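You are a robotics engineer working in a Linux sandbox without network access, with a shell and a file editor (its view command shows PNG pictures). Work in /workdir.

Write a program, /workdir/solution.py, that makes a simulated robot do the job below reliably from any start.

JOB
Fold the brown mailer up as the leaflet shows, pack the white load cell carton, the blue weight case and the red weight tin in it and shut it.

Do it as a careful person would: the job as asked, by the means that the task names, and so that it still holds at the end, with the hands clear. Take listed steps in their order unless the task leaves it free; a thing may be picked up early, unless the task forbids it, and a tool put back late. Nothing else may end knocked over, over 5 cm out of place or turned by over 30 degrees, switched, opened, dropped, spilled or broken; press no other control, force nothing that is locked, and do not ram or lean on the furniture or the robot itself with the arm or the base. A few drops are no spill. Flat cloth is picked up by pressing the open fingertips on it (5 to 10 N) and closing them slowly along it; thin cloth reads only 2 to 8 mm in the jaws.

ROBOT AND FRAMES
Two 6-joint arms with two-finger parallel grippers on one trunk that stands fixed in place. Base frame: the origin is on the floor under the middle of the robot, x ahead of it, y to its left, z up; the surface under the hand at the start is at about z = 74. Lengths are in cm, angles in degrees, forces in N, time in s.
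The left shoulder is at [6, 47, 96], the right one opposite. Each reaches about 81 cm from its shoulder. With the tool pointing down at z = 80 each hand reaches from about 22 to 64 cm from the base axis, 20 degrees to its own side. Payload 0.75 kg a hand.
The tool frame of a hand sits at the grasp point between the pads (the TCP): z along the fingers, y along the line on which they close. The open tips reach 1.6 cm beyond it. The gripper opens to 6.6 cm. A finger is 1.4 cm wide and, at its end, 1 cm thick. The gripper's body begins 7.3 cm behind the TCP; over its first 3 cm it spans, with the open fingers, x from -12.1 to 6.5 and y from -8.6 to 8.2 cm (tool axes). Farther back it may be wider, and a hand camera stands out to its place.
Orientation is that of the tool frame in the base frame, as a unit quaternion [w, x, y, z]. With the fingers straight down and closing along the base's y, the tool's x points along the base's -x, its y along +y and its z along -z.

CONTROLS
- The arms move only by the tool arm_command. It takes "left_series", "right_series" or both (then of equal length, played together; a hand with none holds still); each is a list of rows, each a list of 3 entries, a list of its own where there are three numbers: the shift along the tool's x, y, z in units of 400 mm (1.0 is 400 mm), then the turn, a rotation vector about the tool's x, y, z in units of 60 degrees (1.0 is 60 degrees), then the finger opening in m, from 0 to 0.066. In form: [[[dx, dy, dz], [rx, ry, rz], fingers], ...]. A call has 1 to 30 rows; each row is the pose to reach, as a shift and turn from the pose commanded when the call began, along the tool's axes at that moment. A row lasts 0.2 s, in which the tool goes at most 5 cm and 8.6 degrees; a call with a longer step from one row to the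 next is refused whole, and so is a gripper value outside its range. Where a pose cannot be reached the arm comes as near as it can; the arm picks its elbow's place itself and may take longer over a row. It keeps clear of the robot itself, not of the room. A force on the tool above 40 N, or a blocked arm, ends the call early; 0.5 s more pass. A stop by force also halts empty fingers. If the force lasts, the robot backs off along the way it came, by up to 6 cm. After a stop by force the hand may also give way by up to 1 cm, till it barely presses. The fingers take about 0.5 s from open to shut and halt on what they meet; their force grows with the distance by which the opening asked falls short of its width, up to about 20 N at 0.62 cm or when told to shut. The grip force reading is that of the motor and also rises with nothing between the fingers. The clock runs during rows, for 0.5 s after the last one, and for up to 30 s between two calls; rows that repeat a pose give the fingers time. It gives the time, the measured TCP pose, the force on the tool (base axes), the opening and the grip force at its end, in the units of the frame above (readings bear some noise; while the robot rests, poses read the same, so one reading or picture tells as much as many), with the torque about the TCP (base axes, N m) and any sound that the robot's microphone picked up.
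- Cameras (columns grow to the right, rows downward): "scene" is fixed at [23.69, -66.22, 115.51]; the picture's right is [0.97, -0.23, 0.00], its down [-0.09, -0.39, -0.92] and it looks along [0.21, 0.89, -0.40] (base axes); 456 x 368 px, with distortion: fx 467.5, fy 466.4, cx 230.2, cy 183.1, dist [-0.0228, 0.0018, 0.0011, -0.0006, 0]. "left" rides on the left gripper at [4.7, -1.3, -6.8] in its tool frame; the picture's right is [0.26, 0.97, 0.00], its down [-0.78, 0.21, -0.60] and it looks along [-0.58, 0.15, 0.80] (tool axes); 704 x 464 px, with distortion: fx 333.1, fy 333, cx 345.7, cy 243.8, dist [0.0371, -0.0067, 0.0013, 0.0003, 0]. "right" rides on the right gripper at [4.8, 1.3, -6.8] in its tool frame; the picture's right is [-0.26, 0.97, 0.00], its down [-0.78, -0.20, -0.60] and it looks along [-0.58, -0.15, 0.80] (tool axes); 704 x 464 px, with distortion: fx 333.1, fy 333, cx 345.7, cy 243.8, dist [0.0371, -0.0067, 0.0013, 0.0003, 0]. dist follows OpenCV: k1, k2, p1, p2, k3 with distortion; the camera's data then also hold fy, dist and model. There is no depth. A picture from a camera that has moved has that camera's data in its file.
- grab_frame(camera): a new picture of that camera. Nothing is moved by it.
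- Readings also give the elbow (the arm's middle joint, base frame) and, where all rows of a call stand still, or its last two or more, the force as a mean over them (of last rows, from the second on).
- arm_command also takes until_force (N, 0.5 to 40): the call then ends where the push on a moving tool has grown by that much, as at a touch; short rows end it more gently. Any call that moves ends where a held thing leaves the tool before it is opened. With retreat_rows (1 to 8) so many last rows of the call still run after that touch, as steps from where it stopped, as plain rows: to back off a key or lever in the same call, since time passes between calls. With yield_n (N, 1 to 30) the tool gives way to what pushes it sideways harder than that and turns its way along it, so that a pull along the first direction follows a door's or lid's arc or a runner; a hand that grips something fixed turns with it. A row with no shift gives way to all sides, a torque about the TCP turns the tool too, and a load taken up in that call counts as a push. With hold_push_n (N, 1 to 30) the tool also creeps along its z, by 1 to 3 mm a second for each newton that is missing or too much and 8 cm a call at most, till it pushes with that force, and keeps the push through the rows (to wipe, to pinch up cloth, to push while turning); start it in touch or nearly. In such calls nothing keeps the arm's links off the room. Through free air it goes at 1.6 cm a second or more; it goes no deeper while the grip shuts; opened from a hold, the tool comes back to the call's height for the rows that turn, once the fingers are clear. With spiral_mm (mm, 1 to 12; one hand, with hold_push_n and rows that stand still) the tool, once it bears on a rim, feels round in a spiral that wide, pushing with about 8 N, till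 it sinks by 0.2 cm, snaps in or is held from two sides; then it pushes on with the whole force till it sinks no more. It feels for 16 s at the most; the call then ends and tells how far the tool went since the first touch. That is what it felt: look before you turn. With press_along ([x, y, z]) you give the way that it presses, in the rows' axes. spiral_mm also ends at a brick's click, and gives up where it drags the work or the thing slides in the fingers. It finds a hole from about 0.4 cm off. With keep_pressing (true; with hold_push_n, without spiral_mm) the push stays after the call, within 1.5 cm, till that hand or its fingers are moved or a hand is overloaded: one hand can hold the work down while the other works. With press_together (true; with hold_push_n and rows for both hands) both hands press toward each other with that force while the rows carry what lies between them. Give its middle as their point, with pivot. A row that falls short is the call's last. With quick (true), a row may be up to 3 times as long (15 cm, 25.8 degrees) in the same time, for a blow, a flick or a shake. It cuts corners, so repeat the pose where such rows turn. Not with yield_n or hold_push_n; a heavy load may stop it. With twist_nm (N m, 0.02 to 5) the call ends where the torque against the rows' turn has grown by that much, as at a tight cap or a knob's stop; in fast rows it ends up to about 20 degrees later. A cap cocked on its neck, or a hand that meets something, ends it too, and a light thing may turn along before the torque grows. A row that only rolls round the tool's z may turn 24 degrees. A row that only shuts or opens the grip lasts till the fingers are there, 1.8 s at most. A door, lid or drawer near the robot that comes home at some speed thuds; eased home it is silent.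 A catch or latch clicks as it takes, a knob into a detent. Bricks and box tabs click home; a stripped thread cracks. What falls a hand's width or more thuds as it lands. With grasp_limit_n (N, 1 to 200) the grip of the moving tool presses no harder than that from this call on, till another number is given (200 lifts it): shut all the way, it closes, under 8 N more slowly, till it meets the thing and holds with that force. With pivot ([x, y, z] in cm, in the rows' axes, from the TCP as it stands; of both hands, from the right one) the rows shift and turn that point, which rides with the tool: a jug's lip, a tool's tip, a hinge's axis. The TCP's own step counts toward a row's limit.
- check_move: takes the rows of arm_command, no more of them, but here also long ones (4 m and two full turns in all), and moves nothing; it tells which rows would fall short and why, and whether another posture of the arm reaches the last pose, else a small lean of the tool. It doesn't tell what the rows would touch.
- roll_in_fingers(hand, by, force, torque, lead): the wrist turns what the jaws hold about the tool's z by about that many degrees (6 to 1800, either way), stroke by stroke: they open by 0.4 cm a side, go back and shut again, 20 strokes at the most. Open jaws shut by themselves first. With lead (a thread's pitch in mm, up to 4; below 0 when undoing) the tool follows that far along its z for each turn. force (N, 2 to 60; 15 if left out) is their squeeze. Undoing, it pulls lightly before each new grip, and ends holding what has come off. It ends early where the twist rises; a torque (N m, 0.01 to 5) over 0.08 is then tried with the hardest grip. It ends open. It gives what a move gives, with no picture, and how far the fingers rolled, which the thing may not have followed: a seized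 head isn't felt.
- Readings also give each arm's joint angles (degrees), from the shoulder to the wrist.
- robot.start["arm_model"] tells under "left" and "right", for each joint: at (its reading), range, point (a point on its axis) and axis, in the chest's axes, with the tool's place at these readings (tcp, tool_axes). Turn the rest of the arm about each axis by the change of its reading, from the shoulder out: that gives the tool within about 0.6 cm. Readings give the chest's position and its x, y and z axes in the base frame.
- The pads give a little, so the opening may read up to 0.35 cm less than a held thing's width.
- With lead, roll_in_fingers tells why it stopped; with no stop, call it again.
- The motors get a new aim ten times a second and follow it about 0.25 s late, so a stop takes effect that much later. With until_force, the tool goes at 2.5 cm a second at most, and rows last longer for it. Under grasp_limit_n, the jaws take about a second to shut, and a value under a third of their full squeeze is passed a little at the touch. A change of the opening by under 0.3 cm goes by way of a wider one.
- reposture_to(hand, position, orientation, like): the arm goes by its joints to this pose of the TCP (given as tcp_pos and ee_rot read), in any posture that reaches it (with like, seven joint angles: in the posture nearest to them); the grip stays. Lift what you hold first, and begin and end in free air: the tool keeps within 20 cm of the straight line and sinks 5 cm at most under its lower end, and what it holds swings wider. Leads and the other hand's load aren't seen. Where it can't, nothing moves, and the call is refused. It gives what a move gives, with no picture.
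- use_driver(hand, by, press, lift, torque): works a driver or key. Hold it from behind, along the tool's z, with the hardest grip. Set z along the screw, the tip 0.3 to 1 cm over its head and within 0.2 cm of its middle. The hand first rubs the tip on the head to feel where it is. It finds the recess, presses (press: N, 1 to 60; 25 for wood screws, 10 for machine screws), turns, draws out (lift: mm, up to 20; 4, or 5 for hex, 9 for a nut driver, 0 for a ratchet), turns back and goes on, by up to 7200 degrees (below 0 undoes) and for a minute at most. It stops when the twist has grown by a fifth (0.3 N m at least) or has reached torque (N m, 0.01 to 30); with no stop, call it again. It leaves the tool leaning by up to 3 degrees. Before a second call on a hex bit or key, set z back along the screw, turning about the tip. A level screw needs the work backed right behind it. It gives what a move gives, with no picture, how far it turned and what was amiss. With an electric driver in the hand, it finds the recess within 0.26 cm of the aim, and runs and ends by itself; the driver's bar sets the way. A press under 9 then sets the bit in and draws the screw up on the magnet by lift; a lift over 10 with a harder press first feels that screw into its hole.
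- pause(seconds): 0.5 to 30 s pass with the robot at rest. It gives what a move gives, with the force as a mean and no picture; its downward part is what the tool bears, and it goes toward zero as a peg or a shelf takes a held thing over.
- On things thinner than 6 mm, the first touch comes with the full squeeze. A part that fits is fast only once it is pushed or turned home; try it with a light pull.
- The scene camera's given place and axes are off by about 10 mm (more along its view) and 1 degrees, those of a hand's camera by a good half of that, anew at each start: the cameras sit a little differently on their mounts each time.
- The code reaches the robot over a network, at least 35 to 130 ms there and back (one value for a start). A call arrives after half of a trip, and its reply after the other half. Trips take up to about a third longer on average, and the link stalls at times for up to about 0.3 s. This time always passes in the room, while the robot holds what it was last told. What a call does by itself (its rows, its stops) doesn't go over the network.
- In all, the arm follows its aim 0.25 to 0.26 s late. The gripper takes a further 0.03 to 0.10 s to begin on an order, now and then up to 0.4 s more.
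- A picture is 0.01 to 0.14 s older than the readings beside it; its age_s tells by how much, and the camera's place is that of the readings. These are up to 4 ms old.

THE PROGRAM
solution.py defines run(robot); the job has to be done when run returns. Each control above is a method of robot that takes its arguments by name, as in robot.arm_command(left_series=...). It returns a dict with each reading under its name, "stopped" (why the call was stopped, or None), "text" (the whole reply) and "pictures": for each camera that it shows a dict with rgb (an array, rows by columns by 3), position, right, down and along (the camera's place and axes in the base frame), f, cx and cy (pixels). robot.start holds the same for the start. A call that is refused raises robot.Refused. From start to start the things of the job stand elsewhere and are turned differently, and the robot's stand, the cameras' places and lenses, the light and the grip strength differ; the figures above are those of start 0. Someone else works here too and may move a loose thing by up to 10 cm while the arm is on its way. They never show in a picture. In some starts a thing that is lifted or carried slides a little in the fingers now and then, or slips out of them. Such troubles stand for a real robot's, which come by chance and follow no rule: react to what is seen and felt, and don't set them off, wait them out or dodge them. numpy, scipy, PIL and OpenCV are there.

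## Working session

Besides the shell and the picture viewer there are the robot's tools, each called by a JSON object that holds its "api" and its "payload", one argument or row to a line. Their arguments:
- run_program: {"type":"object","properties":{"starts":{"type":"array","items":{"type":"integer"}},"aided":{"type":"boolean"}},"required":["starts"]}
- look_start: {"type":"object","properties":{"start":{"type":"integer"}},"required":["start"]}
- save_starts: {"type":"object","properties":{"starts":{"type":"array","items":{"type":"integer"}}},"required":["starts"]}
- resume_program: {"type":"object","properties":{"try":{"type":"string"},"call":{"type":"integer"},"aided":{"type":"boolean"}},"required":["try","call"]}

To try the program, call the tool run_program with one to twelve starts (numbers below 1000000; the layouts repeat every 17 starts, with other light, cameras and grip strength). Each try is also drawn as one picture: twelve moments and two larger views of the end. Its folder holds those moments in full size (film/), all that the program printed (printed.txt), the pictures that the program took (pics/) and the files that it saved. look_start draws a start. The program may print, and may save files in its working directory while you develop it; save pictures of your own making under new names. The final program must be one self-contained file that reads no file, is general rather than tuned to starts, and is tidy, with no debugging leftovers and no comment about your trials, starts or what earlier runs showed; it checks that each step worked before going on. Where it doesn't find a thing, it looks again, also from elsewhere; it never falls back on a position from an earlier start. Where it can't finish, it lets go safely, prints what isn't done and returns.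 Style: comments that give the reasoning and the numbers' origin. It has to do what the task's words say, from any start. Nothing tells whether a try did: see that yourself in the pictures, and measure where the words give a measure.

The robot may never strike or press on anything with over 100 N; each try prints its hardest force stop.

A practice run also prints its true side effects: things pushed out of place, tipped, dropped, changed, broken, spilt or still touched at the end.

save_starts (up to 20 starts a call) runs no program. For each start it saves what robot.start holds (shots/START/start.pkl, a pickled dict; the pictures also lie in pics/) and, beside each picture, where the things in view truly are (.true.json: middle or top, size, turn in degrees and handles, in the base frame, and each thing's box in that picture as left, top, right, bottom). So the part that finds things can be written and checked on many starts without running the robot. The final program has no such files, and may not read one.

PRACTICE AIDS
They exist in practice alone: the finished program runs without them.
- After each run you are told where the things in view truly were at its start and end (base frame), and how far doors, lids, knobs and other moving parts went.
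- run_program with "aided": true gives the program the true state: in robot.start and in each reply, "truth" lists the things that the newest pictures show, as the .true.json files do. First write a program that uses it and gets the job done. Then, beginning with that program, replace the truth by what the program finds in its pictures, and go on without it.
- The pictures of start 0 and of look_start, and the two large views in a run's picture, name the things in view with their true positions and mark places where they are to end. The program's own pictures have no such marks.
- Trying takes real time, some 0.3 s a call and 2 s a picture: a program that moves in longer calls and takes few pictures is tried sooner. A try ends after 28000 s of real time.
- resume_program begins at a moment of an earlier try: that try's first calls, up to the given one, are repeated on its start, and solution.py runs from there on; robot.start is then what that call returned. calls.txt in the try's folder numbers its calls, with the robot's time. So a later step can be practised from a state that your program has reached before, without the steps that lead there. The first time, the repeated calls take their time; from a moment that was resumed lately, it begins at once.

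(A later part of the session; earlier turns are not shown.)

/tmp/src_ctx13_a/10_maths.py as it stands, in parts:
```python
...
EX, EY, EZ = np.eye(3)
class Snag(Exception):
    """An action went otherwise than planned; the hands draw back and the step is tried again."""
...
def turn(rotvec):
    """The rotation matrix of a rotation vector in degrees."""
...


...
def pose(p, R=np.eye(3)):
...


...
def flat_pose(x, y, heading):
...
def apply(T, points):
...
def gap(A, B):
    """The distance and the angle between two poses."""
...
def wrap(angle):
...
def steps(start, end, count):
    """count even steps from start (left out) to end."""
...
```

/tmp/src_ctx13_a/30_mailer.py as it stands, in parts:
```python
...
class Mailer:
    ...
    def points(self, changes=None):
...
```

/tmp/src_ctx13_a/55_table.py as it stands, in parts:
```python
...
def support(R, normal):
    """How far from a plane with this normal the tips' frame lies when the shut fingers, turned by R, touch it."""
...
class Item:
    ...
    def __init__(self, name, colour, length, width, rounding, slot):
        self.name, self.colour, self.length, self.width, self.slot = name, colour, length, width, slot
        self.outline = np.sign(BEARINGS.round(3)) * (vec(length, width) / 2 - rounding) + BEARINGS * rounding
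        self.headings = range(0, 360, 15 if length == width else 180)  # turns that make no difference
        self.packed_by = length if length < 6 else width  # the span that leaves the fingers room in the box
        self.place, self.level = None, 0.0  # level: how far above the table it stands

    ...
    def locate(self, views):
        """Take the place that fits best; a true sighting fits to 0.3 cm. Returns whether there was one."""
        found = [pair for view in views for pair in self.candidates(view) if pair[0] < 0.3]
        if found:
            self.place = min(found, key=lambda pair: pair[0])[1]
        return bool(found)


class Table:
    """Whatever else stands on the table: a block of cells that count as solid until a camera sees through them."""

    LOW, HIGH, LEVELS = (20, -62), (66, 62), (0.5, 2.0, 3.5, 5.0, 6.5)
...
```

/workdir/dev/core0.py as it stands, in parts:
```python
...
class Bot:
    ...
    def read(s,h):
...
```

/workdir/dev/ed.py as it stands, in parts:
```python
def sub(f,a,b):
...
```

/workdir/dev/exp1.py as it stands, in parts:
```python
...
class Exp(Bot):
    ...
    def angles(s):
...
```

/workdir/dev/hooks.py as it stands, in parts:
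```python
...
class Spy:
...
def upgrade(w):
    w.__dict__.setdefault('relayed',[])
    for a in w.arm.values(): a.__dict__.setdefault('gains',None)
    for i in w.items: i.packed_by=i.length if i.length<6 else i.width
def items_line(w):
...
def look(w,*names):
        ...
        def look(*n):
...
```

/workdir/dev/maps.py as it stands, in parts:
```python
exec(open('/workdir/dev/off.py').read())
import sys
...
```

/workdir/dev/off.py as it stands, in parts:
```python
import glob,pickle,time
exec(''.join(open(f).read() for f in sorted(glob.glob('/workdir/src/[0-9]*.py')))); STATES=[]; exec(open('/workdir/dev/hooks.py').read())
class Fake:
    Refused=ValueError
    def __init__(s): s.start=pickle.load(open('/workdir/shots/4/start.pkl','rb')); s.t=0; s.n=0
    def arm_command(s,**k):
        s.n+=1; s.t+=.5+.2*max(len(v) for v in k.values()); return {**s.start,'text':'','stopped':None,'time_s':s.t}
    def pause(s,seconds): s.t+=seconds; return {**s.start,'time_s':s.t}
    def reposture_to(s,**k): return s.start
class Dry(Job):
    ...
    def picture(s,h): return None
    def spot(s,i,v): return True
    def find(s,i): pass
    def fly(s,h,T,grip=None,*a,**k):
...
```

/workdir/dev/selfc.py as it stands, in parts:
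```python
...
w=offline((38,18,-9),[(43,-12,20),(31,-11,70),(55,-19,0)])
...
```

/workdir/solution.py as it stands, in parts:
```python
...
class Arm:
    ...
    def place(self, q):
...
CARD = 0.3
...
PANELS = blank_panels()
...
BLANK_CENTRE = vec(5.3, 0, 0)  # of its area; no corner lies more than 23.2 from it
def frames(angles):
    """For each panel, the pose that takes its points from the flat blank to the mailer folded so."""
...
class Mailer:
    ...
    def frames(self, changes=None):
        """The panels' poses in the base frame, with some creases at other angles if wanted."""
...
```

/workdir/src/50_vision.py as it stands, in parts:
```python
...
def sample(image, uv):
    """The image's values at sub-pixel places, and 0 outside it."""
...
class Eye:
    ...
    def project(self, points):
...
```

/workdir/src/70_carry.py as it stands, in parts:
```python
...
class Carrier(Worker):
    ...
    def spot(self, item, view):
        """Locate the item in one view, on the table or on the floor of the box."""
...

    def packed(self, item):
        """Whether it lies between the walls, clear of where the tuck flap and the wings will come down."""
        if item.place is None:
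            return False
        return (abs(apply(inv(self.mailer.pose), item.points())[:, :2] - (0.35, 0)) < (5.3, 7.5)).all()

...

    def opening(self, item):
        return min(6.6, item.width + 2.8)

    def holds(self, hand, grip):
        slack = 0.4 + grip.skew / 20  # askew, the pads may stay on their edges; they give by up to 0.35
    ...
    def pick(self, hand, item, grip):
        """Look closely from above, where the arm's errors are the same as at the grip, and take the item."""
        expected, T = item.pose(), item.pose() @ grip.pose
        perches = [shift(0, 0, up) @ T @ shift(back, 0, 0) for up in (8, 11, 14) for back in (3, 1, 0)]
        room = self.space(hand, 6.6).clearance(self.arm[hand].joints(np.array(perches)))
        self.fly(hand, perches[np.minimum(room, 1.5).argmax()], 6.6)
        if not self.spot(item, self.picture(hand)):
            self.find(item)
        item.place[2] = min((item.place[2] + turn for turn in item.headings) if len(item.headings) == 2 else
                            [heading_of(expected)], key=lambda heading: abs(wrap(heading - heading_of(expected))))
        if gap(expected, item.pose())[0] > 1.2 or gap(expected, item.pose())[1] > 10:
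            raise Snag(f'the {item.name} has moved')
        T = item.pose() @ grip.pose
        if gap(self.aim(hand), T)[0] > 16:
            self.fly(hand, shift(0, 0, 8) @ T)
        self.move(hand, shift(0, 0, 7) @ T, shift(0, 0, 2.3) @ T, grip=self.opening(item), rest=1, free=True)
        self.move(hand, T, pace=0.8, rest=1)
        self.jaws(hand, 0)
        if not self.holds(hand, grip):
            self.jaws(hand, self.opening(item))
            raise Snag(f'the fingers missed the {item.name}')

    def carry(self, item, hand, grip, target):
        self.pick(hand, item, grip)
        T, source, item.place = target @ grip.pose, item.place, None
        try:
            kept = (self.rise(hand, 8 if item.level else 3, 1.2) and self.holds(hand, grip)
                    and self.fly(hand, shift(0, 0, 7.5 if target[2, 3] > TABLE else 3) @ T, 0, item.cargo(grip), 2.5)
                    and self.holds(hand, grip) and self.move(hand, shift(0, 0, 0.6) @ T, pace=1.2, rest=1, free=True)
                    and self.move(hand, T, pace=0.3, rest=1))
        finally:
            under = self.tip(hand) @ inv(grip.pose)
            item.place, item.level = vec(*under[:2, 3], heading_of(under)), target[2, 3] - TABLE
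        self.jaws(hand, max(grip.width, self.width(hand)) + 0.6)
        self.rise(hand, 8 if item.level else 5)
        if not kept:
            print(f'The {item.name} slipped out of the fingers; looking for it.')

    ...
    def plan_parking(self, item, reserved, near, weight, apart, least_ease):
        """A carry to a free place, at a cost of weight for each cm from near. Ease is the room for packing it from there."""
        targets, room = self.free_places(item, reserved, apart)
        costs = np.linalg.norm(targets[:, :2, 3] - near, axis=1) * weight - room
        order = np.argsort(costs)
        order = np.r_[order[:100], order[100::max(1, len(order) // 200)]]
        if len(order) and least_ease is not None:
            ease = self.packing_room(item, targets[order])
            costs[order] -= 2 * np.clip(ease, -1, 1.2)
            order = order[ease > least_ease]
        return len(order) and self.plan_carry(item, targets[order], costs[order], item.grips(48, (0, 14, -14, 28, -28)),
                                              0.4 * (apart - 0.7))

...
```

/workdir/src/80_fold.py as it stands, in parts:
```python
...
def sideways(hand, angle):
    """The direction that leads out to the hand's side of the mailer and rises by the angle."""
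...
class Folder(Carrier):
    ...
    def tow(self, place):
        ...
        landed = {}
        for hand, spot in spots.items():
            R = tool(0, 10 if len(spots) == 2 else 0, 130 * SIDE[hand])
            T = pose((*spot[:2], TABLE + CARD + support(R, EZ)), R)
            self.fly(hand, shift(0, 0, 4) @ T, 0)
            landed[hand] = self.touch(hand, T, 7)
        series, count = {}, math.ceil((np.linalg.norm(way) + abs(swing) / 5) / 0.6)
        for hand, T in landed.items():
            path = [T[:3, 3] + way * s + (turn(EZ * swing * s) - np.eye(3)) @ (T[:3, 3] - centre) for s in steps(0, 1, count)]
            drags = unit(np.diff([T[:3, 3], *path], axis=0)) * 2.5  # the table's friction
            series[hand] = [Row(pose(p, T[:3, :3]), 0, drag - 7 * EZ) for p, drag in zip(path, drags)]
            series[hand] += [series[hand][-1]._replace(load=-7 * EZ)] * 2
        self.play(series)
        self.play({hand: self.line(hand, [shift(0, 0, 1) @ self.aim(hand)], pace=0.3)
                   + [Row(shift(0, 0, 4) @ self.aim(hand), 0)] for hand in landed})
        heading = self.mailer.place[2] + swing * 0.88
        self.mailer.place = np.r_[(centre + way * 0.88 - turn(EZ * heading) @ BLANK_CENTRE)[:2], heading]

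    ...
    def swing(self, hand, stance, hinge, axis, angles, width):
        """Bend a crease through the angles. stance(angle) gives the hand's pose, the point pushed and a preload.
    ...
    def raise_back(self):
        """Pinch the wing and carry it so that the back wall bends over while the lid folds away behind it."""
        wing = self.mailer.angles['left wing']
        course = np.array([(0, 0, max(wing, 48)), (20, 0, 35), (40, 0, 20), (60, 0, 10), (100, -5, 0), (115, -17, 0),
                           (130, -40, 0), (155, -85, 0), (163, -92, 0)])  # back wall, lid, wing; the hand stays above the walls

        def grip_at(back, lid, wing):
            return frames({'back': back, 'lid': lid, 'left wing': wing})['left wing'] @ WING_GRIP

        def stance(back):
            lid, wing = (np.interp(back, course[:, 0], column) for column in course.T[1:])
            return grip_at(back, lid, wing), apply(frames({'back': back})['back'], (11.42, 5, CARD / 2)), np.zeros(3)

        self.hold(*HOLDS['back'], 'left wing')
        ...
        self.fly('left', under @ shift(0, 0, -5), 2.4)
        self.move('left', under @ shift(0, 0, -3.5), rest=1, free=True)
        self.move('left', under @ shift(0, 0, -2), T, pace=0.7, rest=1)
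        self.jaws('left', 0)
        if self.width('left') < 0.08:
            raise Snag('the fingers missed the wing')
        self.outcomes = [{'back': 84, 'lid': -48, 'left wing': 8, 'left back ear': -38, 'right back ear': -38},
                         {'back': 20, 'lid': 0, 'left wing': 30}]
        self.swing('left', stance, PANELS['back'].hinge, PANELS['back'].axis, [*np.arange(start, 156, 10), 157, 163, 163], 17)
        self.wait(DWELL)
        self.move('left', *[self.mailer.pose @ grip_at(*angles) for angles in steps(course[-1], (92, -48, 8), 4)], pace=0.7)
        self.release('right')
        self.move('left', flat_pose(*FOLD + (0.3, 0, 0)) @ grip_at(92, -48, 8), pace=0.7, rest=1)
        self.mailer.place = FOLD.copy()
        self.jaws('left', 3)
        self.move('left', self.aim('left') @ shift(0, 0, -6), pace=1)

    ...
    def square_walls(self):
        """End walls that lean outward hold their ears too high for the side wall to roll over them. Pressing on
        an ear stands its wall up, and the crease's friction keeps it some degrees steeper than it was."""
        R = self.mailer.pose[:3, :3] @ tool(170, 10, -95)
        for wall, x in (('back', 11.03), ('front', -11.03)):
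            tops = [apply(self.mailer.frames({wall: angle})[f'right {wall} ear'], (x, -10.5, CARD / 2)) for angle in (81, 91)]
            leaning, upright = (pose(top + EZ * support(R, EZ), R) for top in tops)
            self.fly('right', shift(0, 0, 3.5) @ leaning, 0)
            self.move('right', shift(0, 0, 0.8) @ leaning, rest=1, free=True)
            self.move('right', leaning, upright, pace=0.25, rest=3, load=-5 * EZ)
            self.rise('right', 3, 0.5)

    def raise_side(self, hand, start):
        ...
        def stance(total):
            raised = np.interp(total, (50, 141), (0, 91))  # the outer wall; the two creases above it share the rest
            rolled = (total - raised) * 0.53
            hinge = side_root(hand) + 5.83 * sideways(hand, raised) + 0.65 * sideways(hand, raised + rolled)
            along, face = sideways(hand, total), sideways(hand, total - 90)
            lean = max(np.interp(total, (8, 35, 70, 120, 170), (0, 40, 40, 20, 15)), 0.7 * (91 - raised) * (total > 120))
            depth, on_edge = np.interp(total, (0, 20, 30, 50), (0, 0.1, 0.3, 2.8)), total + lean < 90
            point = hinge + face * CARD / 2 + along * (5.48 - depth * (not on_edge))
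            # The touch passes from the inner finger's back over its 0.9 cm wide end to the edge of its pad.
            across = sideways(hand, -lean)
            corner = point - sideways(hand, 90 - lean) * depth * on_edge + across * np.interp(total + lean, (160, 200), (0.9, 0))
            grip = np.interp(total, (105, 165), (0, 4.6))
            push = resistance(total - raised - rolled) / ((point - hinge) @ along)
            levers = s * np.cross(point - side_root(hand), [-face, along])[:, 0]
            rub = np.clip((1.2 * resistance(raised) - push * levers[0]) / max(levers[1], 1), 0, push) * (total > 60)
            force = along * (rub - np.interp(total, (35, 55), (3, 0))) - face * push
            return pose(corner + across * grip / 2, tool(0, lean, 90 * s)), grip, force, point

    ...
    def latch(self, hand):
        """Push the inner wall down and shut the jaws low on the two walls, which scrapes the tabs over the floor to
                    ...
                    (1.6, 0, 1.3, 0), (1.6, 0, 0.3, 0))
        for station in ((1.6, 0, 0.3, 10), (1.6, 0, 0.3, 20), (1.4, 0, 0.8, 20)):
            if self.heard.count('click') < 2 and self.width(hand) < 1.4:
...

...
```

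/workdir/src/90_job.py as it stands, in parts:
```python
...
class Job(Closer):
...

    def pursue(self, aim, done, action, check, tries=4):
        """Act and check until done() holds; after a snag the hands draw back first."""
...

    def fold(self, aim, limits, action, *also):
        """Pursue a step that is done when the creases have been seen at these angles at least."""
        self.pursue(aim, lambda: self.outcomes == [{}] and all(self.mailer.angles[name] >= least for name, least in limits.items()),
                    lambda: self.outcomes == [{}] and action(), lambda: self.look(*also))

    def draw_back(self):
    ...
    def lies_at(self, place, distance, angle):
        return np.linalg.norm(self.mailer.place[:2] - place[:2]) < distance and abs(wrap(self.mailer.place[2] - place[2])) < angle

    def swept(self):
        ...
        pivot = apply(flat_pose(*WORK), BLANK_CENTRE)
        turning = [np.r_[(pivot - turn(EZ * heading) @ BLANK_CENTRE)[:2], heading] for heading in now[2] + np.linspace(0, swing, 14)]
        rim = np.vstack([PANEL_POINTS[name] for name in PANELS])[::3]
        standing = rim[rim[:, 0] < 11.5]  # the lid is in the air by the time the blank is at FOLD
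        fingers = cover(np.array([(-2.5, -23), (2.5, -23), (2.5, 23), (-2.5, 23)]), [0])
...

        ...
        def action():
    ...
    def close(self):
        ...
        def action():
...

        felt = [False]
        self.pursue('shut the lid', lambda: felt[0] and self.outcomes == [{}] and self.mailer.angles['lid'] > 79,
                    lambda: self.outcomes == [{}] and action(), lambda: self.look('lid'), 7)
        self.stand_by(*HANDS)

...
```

```bash
cd /workdir; cat > /tmp/e5.py <<'EOF'
exec(open('/workdir/dev/ed.py').read())
sub('src/80_fold.py',"(1.6, 0, 0.3, 10), (1.6, 0, 0.3, 20), (1.4","(1.6, 0, 0.3, 10), (1.6, 0, 0.3, 16), (1.4")
sub('src/70_carry.py',"""grip=self.opening(item), rest=1, free=True)
""","""grip=self.opening(item), rest=1, free=True)
        if not self.covers_mat(item, self.picture(hand)):
            raise Snag(f'the {item.name} has moved')
""")
sub('src/70_carry.py',"""    def packed(self, item):""",'''    def covers_mat(self, item, view):
        """Whether it is still in its place, judged from so close that the fingers hide its outline."""
        return sample(view.mat, view.project(item.points())).mean() < 0.3

    def packed(self, item):''')
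sub('dev/off.py',"    def spot(s,i,v): return True","    def spot(s,i,v): return True\n    def covers_mat(s,i,v): return True")
EOF
python /tmp/e5.py; cat src/[0-9]*.py > /tmp/all.py; awk 'length>124{print FILENAME":"FNR": "length}' src/*.py | tr '\n' ' '; python - <<'EOF'
import ast,re,collections
s=open('/tmp/all.py').read(); t=ast.parse(s)
names=collections.Counter(re.findall(r'[A-Za-z_]\w*',re.sub(r'""".*?"""|#.*','',s,flags=re.S) if 0 else s))
defs=set()
for n in ast.walk(t):
    if isinstance(n,(ast.FunctionDef,ast.ClassDef)): defs.add(n.name)
    if isinstance(n,ast.Name) and isinstance(n.ctx,ast.Store): defs.add(n.id)
    if isinstance(n,ast.alias): defs.add(n.asname or n.name)
    if isinstance(n,ast.Attribute) and isinstance(n.ctx,ast.Store): defs.add(n.attr)
loads=collections.Counter([n.id for n in ast.walk(t) if isinstance(n,ast.Name) and isinstance(n.ctx,ast.Load)]+[n.attr for n in ast.walk(t) if isinstance(n,ast.Attribute) and isinstance(n.ctx,ast.Load)])
print('\nunused',[d for d in defs if not loads[d]])
for f in ast.walk(t):
    if isinstance(f,ast.FunctionDef):
        st={n.id for n in ast.walk(f) if isinstance(n,ast.Name) and isinstance(n.ctx,ast.Store)}|{a.arg for a in f.args.args}
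        ld={n.id for n in ast.walk(f) if isinstance(n,ast.Name) and isinstance(n.ctx,ast.Load)}
        if st-ld-{'_'}: print(f.name,st-ld-{'_'})
EOF
cat src/10_maths.py | head -45; sed -n '1,135p' src/20_arm.py
```

```text
src/70_carry.py:159: 125 src/80_fold.py:75: 126 src/80_fold.py:168: 128 src/80_fold.py:192: 126 src/80_fold.py:256: 126 src/80_fold.py:283: 129 src/90_job.py:24: 132 src/90_job.py:48: 130 src/90_job.py:54: 133 
unused ['source', 'run', '_']
crossings {'self'}
carve {'solid'}
covers_mat {'self'}
opening {'self'}
carry {'source'}
"""Fold the brown mailer, pack the carton, the case and the tin in it, and shut it.

The program keeps a model of the mailer (its place and the angle of each crease) and fits it to the hand
cameras' pictures after every action. Each step is repeated until those pictures show that it worked.
Lengths are in cm, angles in degrees and forces in N. A pose is a 4 x 4 matrix, and a hand's pose is that
of its fingertips.
"""
import itertools
import math
from collections import namedtuple

import cv2
import numpy as np
from scipy import ndimage
from scipy.optimize import least_squares
from scipy.sparse.csgraph import dijkstra
from scipy.spatial import cKDTree
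from scipy.spatial.distance import cdist
from scipy.spatial.transform import Rotation

HANDS = ('left', 'right')
SIDE = {'left': 1, 'right': -1}
OTHER = {'left': 'right', 'right': 'left'}
TABLE = 74.0
EX, EY, EZ = np.eye(3)


class Snag(Exception):
    """An action went otherwise than planned; the hands draw back and the step is tried again."""


class GiveUp(Exception):
    """The job cannot be finished."""


# ---------------------------------------------------------------------------------------------- geometry

def vec(*values):
    return np.array(values, float)


def unit(v):
    return v / np.maximum(np.linalg.norm(v, axis=-1, keepdims=True), 1e-9)




# ---------------------------------------------------------------------------------------------- the arms

# Link lengths and the upper arm's 11.3 degree crank are those of arm_model; the tips are 1.6 past the TCP.
TIP = 1.6
UPPER_ARM, FOREARM, HAND_LENGTH, CRANK = 30.58, 30.0, 19.97 + TIP, 11.3
# The joints' ranges, narrowed where the elbow or the wrist comes straight and the posture could flip.
JOINT_LOW = vec(-175, -104, 20, -175, 10, -175)
JOINT_HIGH = vec(175, 70, 178, 175, 126, 175)
JOINT_STIFFNESS = vec(43, 265, 227, 10, 37, 10)  # N m per radian
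JOINT_SAG = vec(0, 0.16, 0.11, 0.5, 0.3, 0)  # degrees per N m of the arm's own weight
JOINT_PLAY = vec(0.09, 0.2, 0.42, 0.2, 0.2, 0.2)  # degrees that friction holds a joint back
# Where the cameras are said to ride on the hands, in the tips' frame; the true mounts are calibrated.
MOUNT = {'left': pose((4.74, -1.27, -8.36), turn((-31.14, -23.97, 72.4))),
         'right': pose((4.74, 1.27, -8.36), turn((-25.67, -33.35, 100.79)))}

Links = namedtuple('Links', 'origins axes tip')
Row = namedtuple('Row', 'pose grip load', defaults=(None,))


def links(hand, q):
    """The joints' origins and axes and the tips' pose, for one set of joint angles or a stack of them."""
    a = np.radians(np.moveaxis(np.asarray(q, float), -1, 0))[..., None]
    out = np.cos(a[0]) * EX + np.sin(a[0]) * EY
    up = np.broadcast_to(EZ, out.shape)
    across = np.cross(up, out)
    rise = math.radians(90 - CRANK) - a[1]
    slope = rise + math.radians(CRANK) - a[2]
    fore = out * np.cos(slope) + up * np.sin(slope)
    shoulder = np.broadcast_to(vec(6, 47 * SIDE[hand], 96), out.shape)
    elbow = shoulder + UPPER_ARM * (out * np.cos(rise) + up * np.sin(rise))
    wrist = elbow + FOREARM * fore
    pitch = across * np.cos(a[3]) + np.cross(fore, across) * np.sin(a[3])
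    z = fore * np.cos(a[4]) + np.cross(pitch, fore) * np.sin(a[4])
    y = pitch * np.cos(a[5]) + np.cross(z, pitch) * np.sin(a[5])
    tip = np.zeros(out.shape[:-1] + (4, 4))
    tip[..., :3, :] = np.stack([np.cross(y, z), y, z, wrist + HAND_LENGTH * z], -1)
    tip[..., 3, 3] = 1
    return Links(np.stack([shoulder, shoulder, elbow, wrist, wrist, wrist], -2),
                 np.stack([up, across, across, fore, pitch, z], -2), tip)


def solve(hand, T):
    """The joint angles, elbow up and wrist bent, for one pose or a stack of them."""
    def angle(a, b, axis):
        return np.arctan2((np.cross(a, b) * axis).sum(-1), (a * b).sum(-1))

    z = T[..., :3, 2]
    d = T[..., :3, 3] - HAND_LENGTH * z - vec(6, 47 * SIDE[hand], 96)
    reach = np.linalg.norm(d, axis=-1)
    out = unit(d * vec(1, 1, 0))
    rise = np.arcsin(d[..., 2] / reach) + np.arccos(
        np.clip((UPPER_ARM ** 2 + reach ** 2 - FOREARM ** 2) / (2 * UPPER_ARM * reach), -1, 1))
    fore = unit(d - UPPER_ARM * (out * np.cos(rise)[..., None] + EZ * np.sin(rise)[..., None]))
    slope = np.arctan2(fore[..., 2], (fore * out).sum(-1))
    pitch = unit(np.cross(fore, z))
    q = np.stack([np.arctan2(d[..., 1], d[..., 0]), -rise, rise - slope, angle(np.cross(EZ, out), pitch, fore),
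                  angle(fore, z, pitch), angle(pitch, T[..., :3, 1], z)], -1)
    return np.degrees(q) + vec(0, 90 - CRANK, CRANK, 0, 0, 0)


def joint_margin(q):
    return np.minimum(q - JOINT_LOW, JOINT_HIGH - q).min(-1)


def joint_torques(L, point, force):
    return (np.cross(point - L.origins, force) * L.axes).sum(-1) / 100


class Arm:
    """One arm: what has been learnt about its errors, and where it was last sent."""

    def __init__(self, hand, reading):
        self.hand = hand
        self.offset, self.base = np.zeros(6), np.eye(4)  # how far the readings lie from the truth
        self.mount, self.gains = MOUNT[hand], None  # its camera's place and white balance
        self.way = np.zeros(6)  # the side from which friction holds each joint back, -1 to 1
        self.bias = np.zeros(6)  # the part of the joints' lag that the model misses
        self.command, self.q, self.grip = reading, solve(hand, reading), 6.6

    def joints(self, T):
        """The joint readings at which the tips truly are at T."""
        return solve(self.hand, inv(self.base) @ T) - self.offset

    def place(self, q):
        return self.base @ links(self.hand, q + self.offset).tip

    @property
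    def aim(self):
        return self.place(self.q)

    def lead(self, q, load=None):
        """The pose to command so that the soft joints come to rest at q while the tips exert load."""
        self.way = np.clip(self.way + (q - self.q) / 0.1, -1, 1)
        self.q = q
        L = links(self.hand, q)
        # The upper arm, the forearm and the hand weigh about 8 N each.
        centres = [(L.origins[1] + L.origins[2]) / 2, (L.origins[2] + L.origins[3]) / 2,
                   apply(L.tip, (-1.5, 0, 9.5 - HAND_LENGTH))]
        weight = sum(joint_torques(L, centre, -8 * EZ) * (np.arange(6) < carriers)
                     for centre, carriers in zip(centres, (2, 3, 6)))
        play = JOINT_PLAY + vec(0, 0.09, 0, 0, 0, 0) * abs(weight)
        ahead = play * self.way - JOINT_SAG * weight - self.bias
        if load is not None:
            torque = joint_torques(L, L.tip[:3, 3], load[:3])
            if len(load) == 6:
                torque = torque + L.axes @ load[3:] / 100
            ahead = ahead + np.degrees(torque / JOINT_STIFFNESS)
        return links(self.hand, q + ahead).tip


class Hands:
    """Moves the two hands through true poses in the base frame."""

    def __init__(self, robot):
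        self.robot, self.reply, self.heard = robot, robot.start, ''
        self.arm = {hand: Arm(hand, self.reading(hand)) for hand in HANDS}
        self.unsure = set(HANDS)  # hands whose commanded pose is known only roughly

    def reading(self, hand):
        w, x, y, z = self.reply[hand + '_ee_rot']
        return pose(self.reply[hand + '_tcp_pos'], Rotation.from_quat([x, y, z, w]).as_matrix()) @ shift(0, 0, TIP)

    def joints(self, hand):
        return solve(hand, self.reading(hand))

    def tip(self, hand):
        return self.arm[hand].place(self.joints(hand))

    def aim(self, hand):
        return self.arm[hand].aim

    def width(self, hand):
        return self.reply[hand + '_gripper_width']
```

```bash
cd /workdir; cat > /tmp/e6.py <<'EOF'
exec(open('/workdir/dev/ed.py').read())
F='src/70_carry.py'
sub(F,"T, source, item.place = target @ grip.pose, item.place, None","T, item.place = target @ grip.pose, None")
sub(F,'"""A carry to a free place, at a cost of weight for each cm from near. Ease is the room for packing it from there."""','"""A carry to a free place; each cm from near costs weight. Ease is the room for packing it from there."""')
sub(F,'''    def covers_mat(self, item, view):
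        """Whether it is still in its place, judged from so close that the fingers hide its outline."""
        return sample(view.mat, view.project(item.points())).mean() < 0.3

''','')
sub(F,"if not self.covers_mat(item, self.picture(hand)):","if not item.covers_mat(self.picture(hand)):")
sub(F,'''    def opening(self, item):
        return min(6.6, item.width + 2.8)

''','')
s=open('/workdir/'+F).read().replace('self.opening(item)','item.opening'); open('/workdir/'+F,'w').write(s)
F='src/55_table.py'
sub(F,"        self.place, self.level = None, 0.0","        self.opening = min(6.6, width + 2.8)  # of the jaws as they come down round it\n        self.place, self.level = None, 0.0")
sub(F,'''        return bool(found)
''','''        return bool(found)

    def covers_mat(self, view):
        """Whether it is still in its place, judged from so close that the fingers hide its outline."""
        return sample(view.mat, view.project(self.points())).mean() < 0.3
''')
sub('dev/off.py',"    def covers_mat(s,i,v): return True\n","")
sub('dev/off.py',"class Fake:","Item.covers_mat=lambda s,v: True\nclass Fake:")
sub('dev/hooks.py',"    for i in w.items: i.packed_by","    for i in w.items: i.opening=min(6.6,i.width+2.8); i.packed_by")
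F='src/80_fold.py'
sub(F,"""            path = [T[:3, 3] + way * s + (turn(EZ * swing * s) - np.eye(3)) @ (T[:3, 3] - centre) for s in steps(0, 1, count)]
""","""            path = [centre + way * s + turn(EZ * swing * s) @ (T[:3, 3] - centre) for s in steps(0, 1, count)]
""")
sub(F,"""        course = np.array([(0, 0, max(wing, 48)), (20, 0, 35), (40, 0, 20), (60, 0, 10), (100, -5, 0), (115, -17, 0),
                           (130, -40, 0), (155, -85, 0), (163, -92, 0)])  # back wall, lid, wing; the hand stays above the walls
""","""        # The angles of the back wall, the lid and the wing, chosen so that the hand stays above the walls.
        course = np.array([(0, 0, max(wing, 48)), (20, 0, 35), (40, 0, 20), (60, 0, 10), (100, -5, 0), (115, -17, 0),
                           (130, -40, 0), (155, -85, 0), (163, -92, 0)])
""")
sub(F,"""        self.swing('left', stance, PANELS['back'].hinge, PANELS['back'].axis, [*np.arange(start, 156, 10), 157, 163, 163], 17)
""","""        angles = [*np.arange(start, 156, 10), 157, 163, 163]
        self.swing('left', stance, PANELS['back'].hinge, PANELS['back'].axis, angles, 17)
""")
sub(F,"""            tops = [apply(self.mailer.frames({wall: angle})[f'right {wall} ear'], (x, -10.5, CARD / 2)) for angle in (81, 91)]
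            leaning, upright = (pose(top + EZ * support(R, EZ), R) for top in tops)
""","""            ears = [self.mailer.frames({wall: angle})[f'right {wall} ear'] for angle in (81, 91)]
            leaning, upright = (pose(apply(F, (x, -10.5, CARD / 2)) + EZ * support(R, EZ), R) for F in ears)
""")
sub(F,"""            corner = point - sideways(hand, 90 - lean) * depth * on_edge + across * np.interp(total + lean, (160, 200), (0.9, 0))
""","""            corner = point - sideways(hand, 90 - lean) * depth * on_edge
            corner += across * np.interp(total + lean, (160, 200), (0.9, 0))
""")
F='src/90_job.py'
sub(F,"""        self.pursue(aim, lambda: self.outcomes == [{}] and all(self.mailer.angles[name] >= least for name, least in limits.items()),
                    lambda: self.outcomes == [{}] and action(), lambda: self.look(*also))
""","""        self.pursue(aim, lambda: self.seen and all(self.mailer.angles[name] >= least for name, least in limits.items()),
                    lambda: self.seen and action(), lambda: self.look(*also))
""")
sub(F,"""felt[0] and self.outcomes == [{}] and self.mailer.angles['lid'] > 79,
                    lambda: self.outcomes == [{}] and action()""","""felt[0] and self.seen and self.mailer.angles['lid'] > 79,
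                    lambda: self.seen and action()""")
sub(F,"""    def pursue(self""",'''    @property
    def seen(self):
        """Whether the mailer has been looked at since it was last worked on."""
        return self.outcomes == [{}]

    def pursue(self''')
sub(F,"""        return np.linalg.norm(self.mailer.place[:2] - place[:2]) < distance and abs(wrap(self.mailer.place[2] - place[2])) < angle
""","""        return np.less(gap(self.mailer.pose, flat_pose(*place)), (distance, angle)).all()
""")
sub(F,"""        turning = [np.r_[(pivot - turn(EZ * heading) @ BLANK_CENTRE)[:2], heading] for heading in now[2] + np.linspace(0, swing, 14)]
""","""        turning = [np.r_[(pivot - turn(EZ * heading) @ BLANK_CENTRE)[:2], heading]
                   for heading in now[2] + np.linspace(0, swing, 14)]
""")
EOF
python /tmp/e6.py; awk 'length>124{print FILENAME":"FNR": "length}' src/*.py; grep -n -A4 "^def gap" src/10_maths.py; timeout 200 python dev/selfc.py 2>&1 | grep -v "room" | tail; cat src/[0-9]*.py > solution.py; python -c "import solution"
```

```text
94:def gap(A, B):
95-    """The distance and the angle between two poses."""
96-    c = (np.trace(A[:3, :3].T @ B[:3, :3]) - 1) / 2
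97-    return np.linalg.norm(A[:3, 3] - B[:3, 3]), math.degrees(math.acos(np.clip(c, -1, 1)))
98-
   carry white right lean 0 skew 0 w 3.4 [ 43. -12.  20.] -> [ 33.5 -21.5] 0
   carry blue right lean 0 skew 0 w 4.4 [ 31. -11.  70.] -> [ 45.5 -21.5] 30
     tight fly left -0.7 raise_back
   carry white right lean 0 skew 0 w 3.4 [ 33.5 -21.5   0. ] -> [34.1  3. ] 0
   carry blue right lean 0 skew 0 w 5.6 [ 45.5 -21.5  30. ] -> [36.3 -3. ] 90
   carry red right lean 0 skew 0 w 4.4 [ 55. -19.   0.] -> [31.4 -3.2] 30
('front_wall', 'raise_front', 'lift_flap', 'left') 2.0 7 7
```

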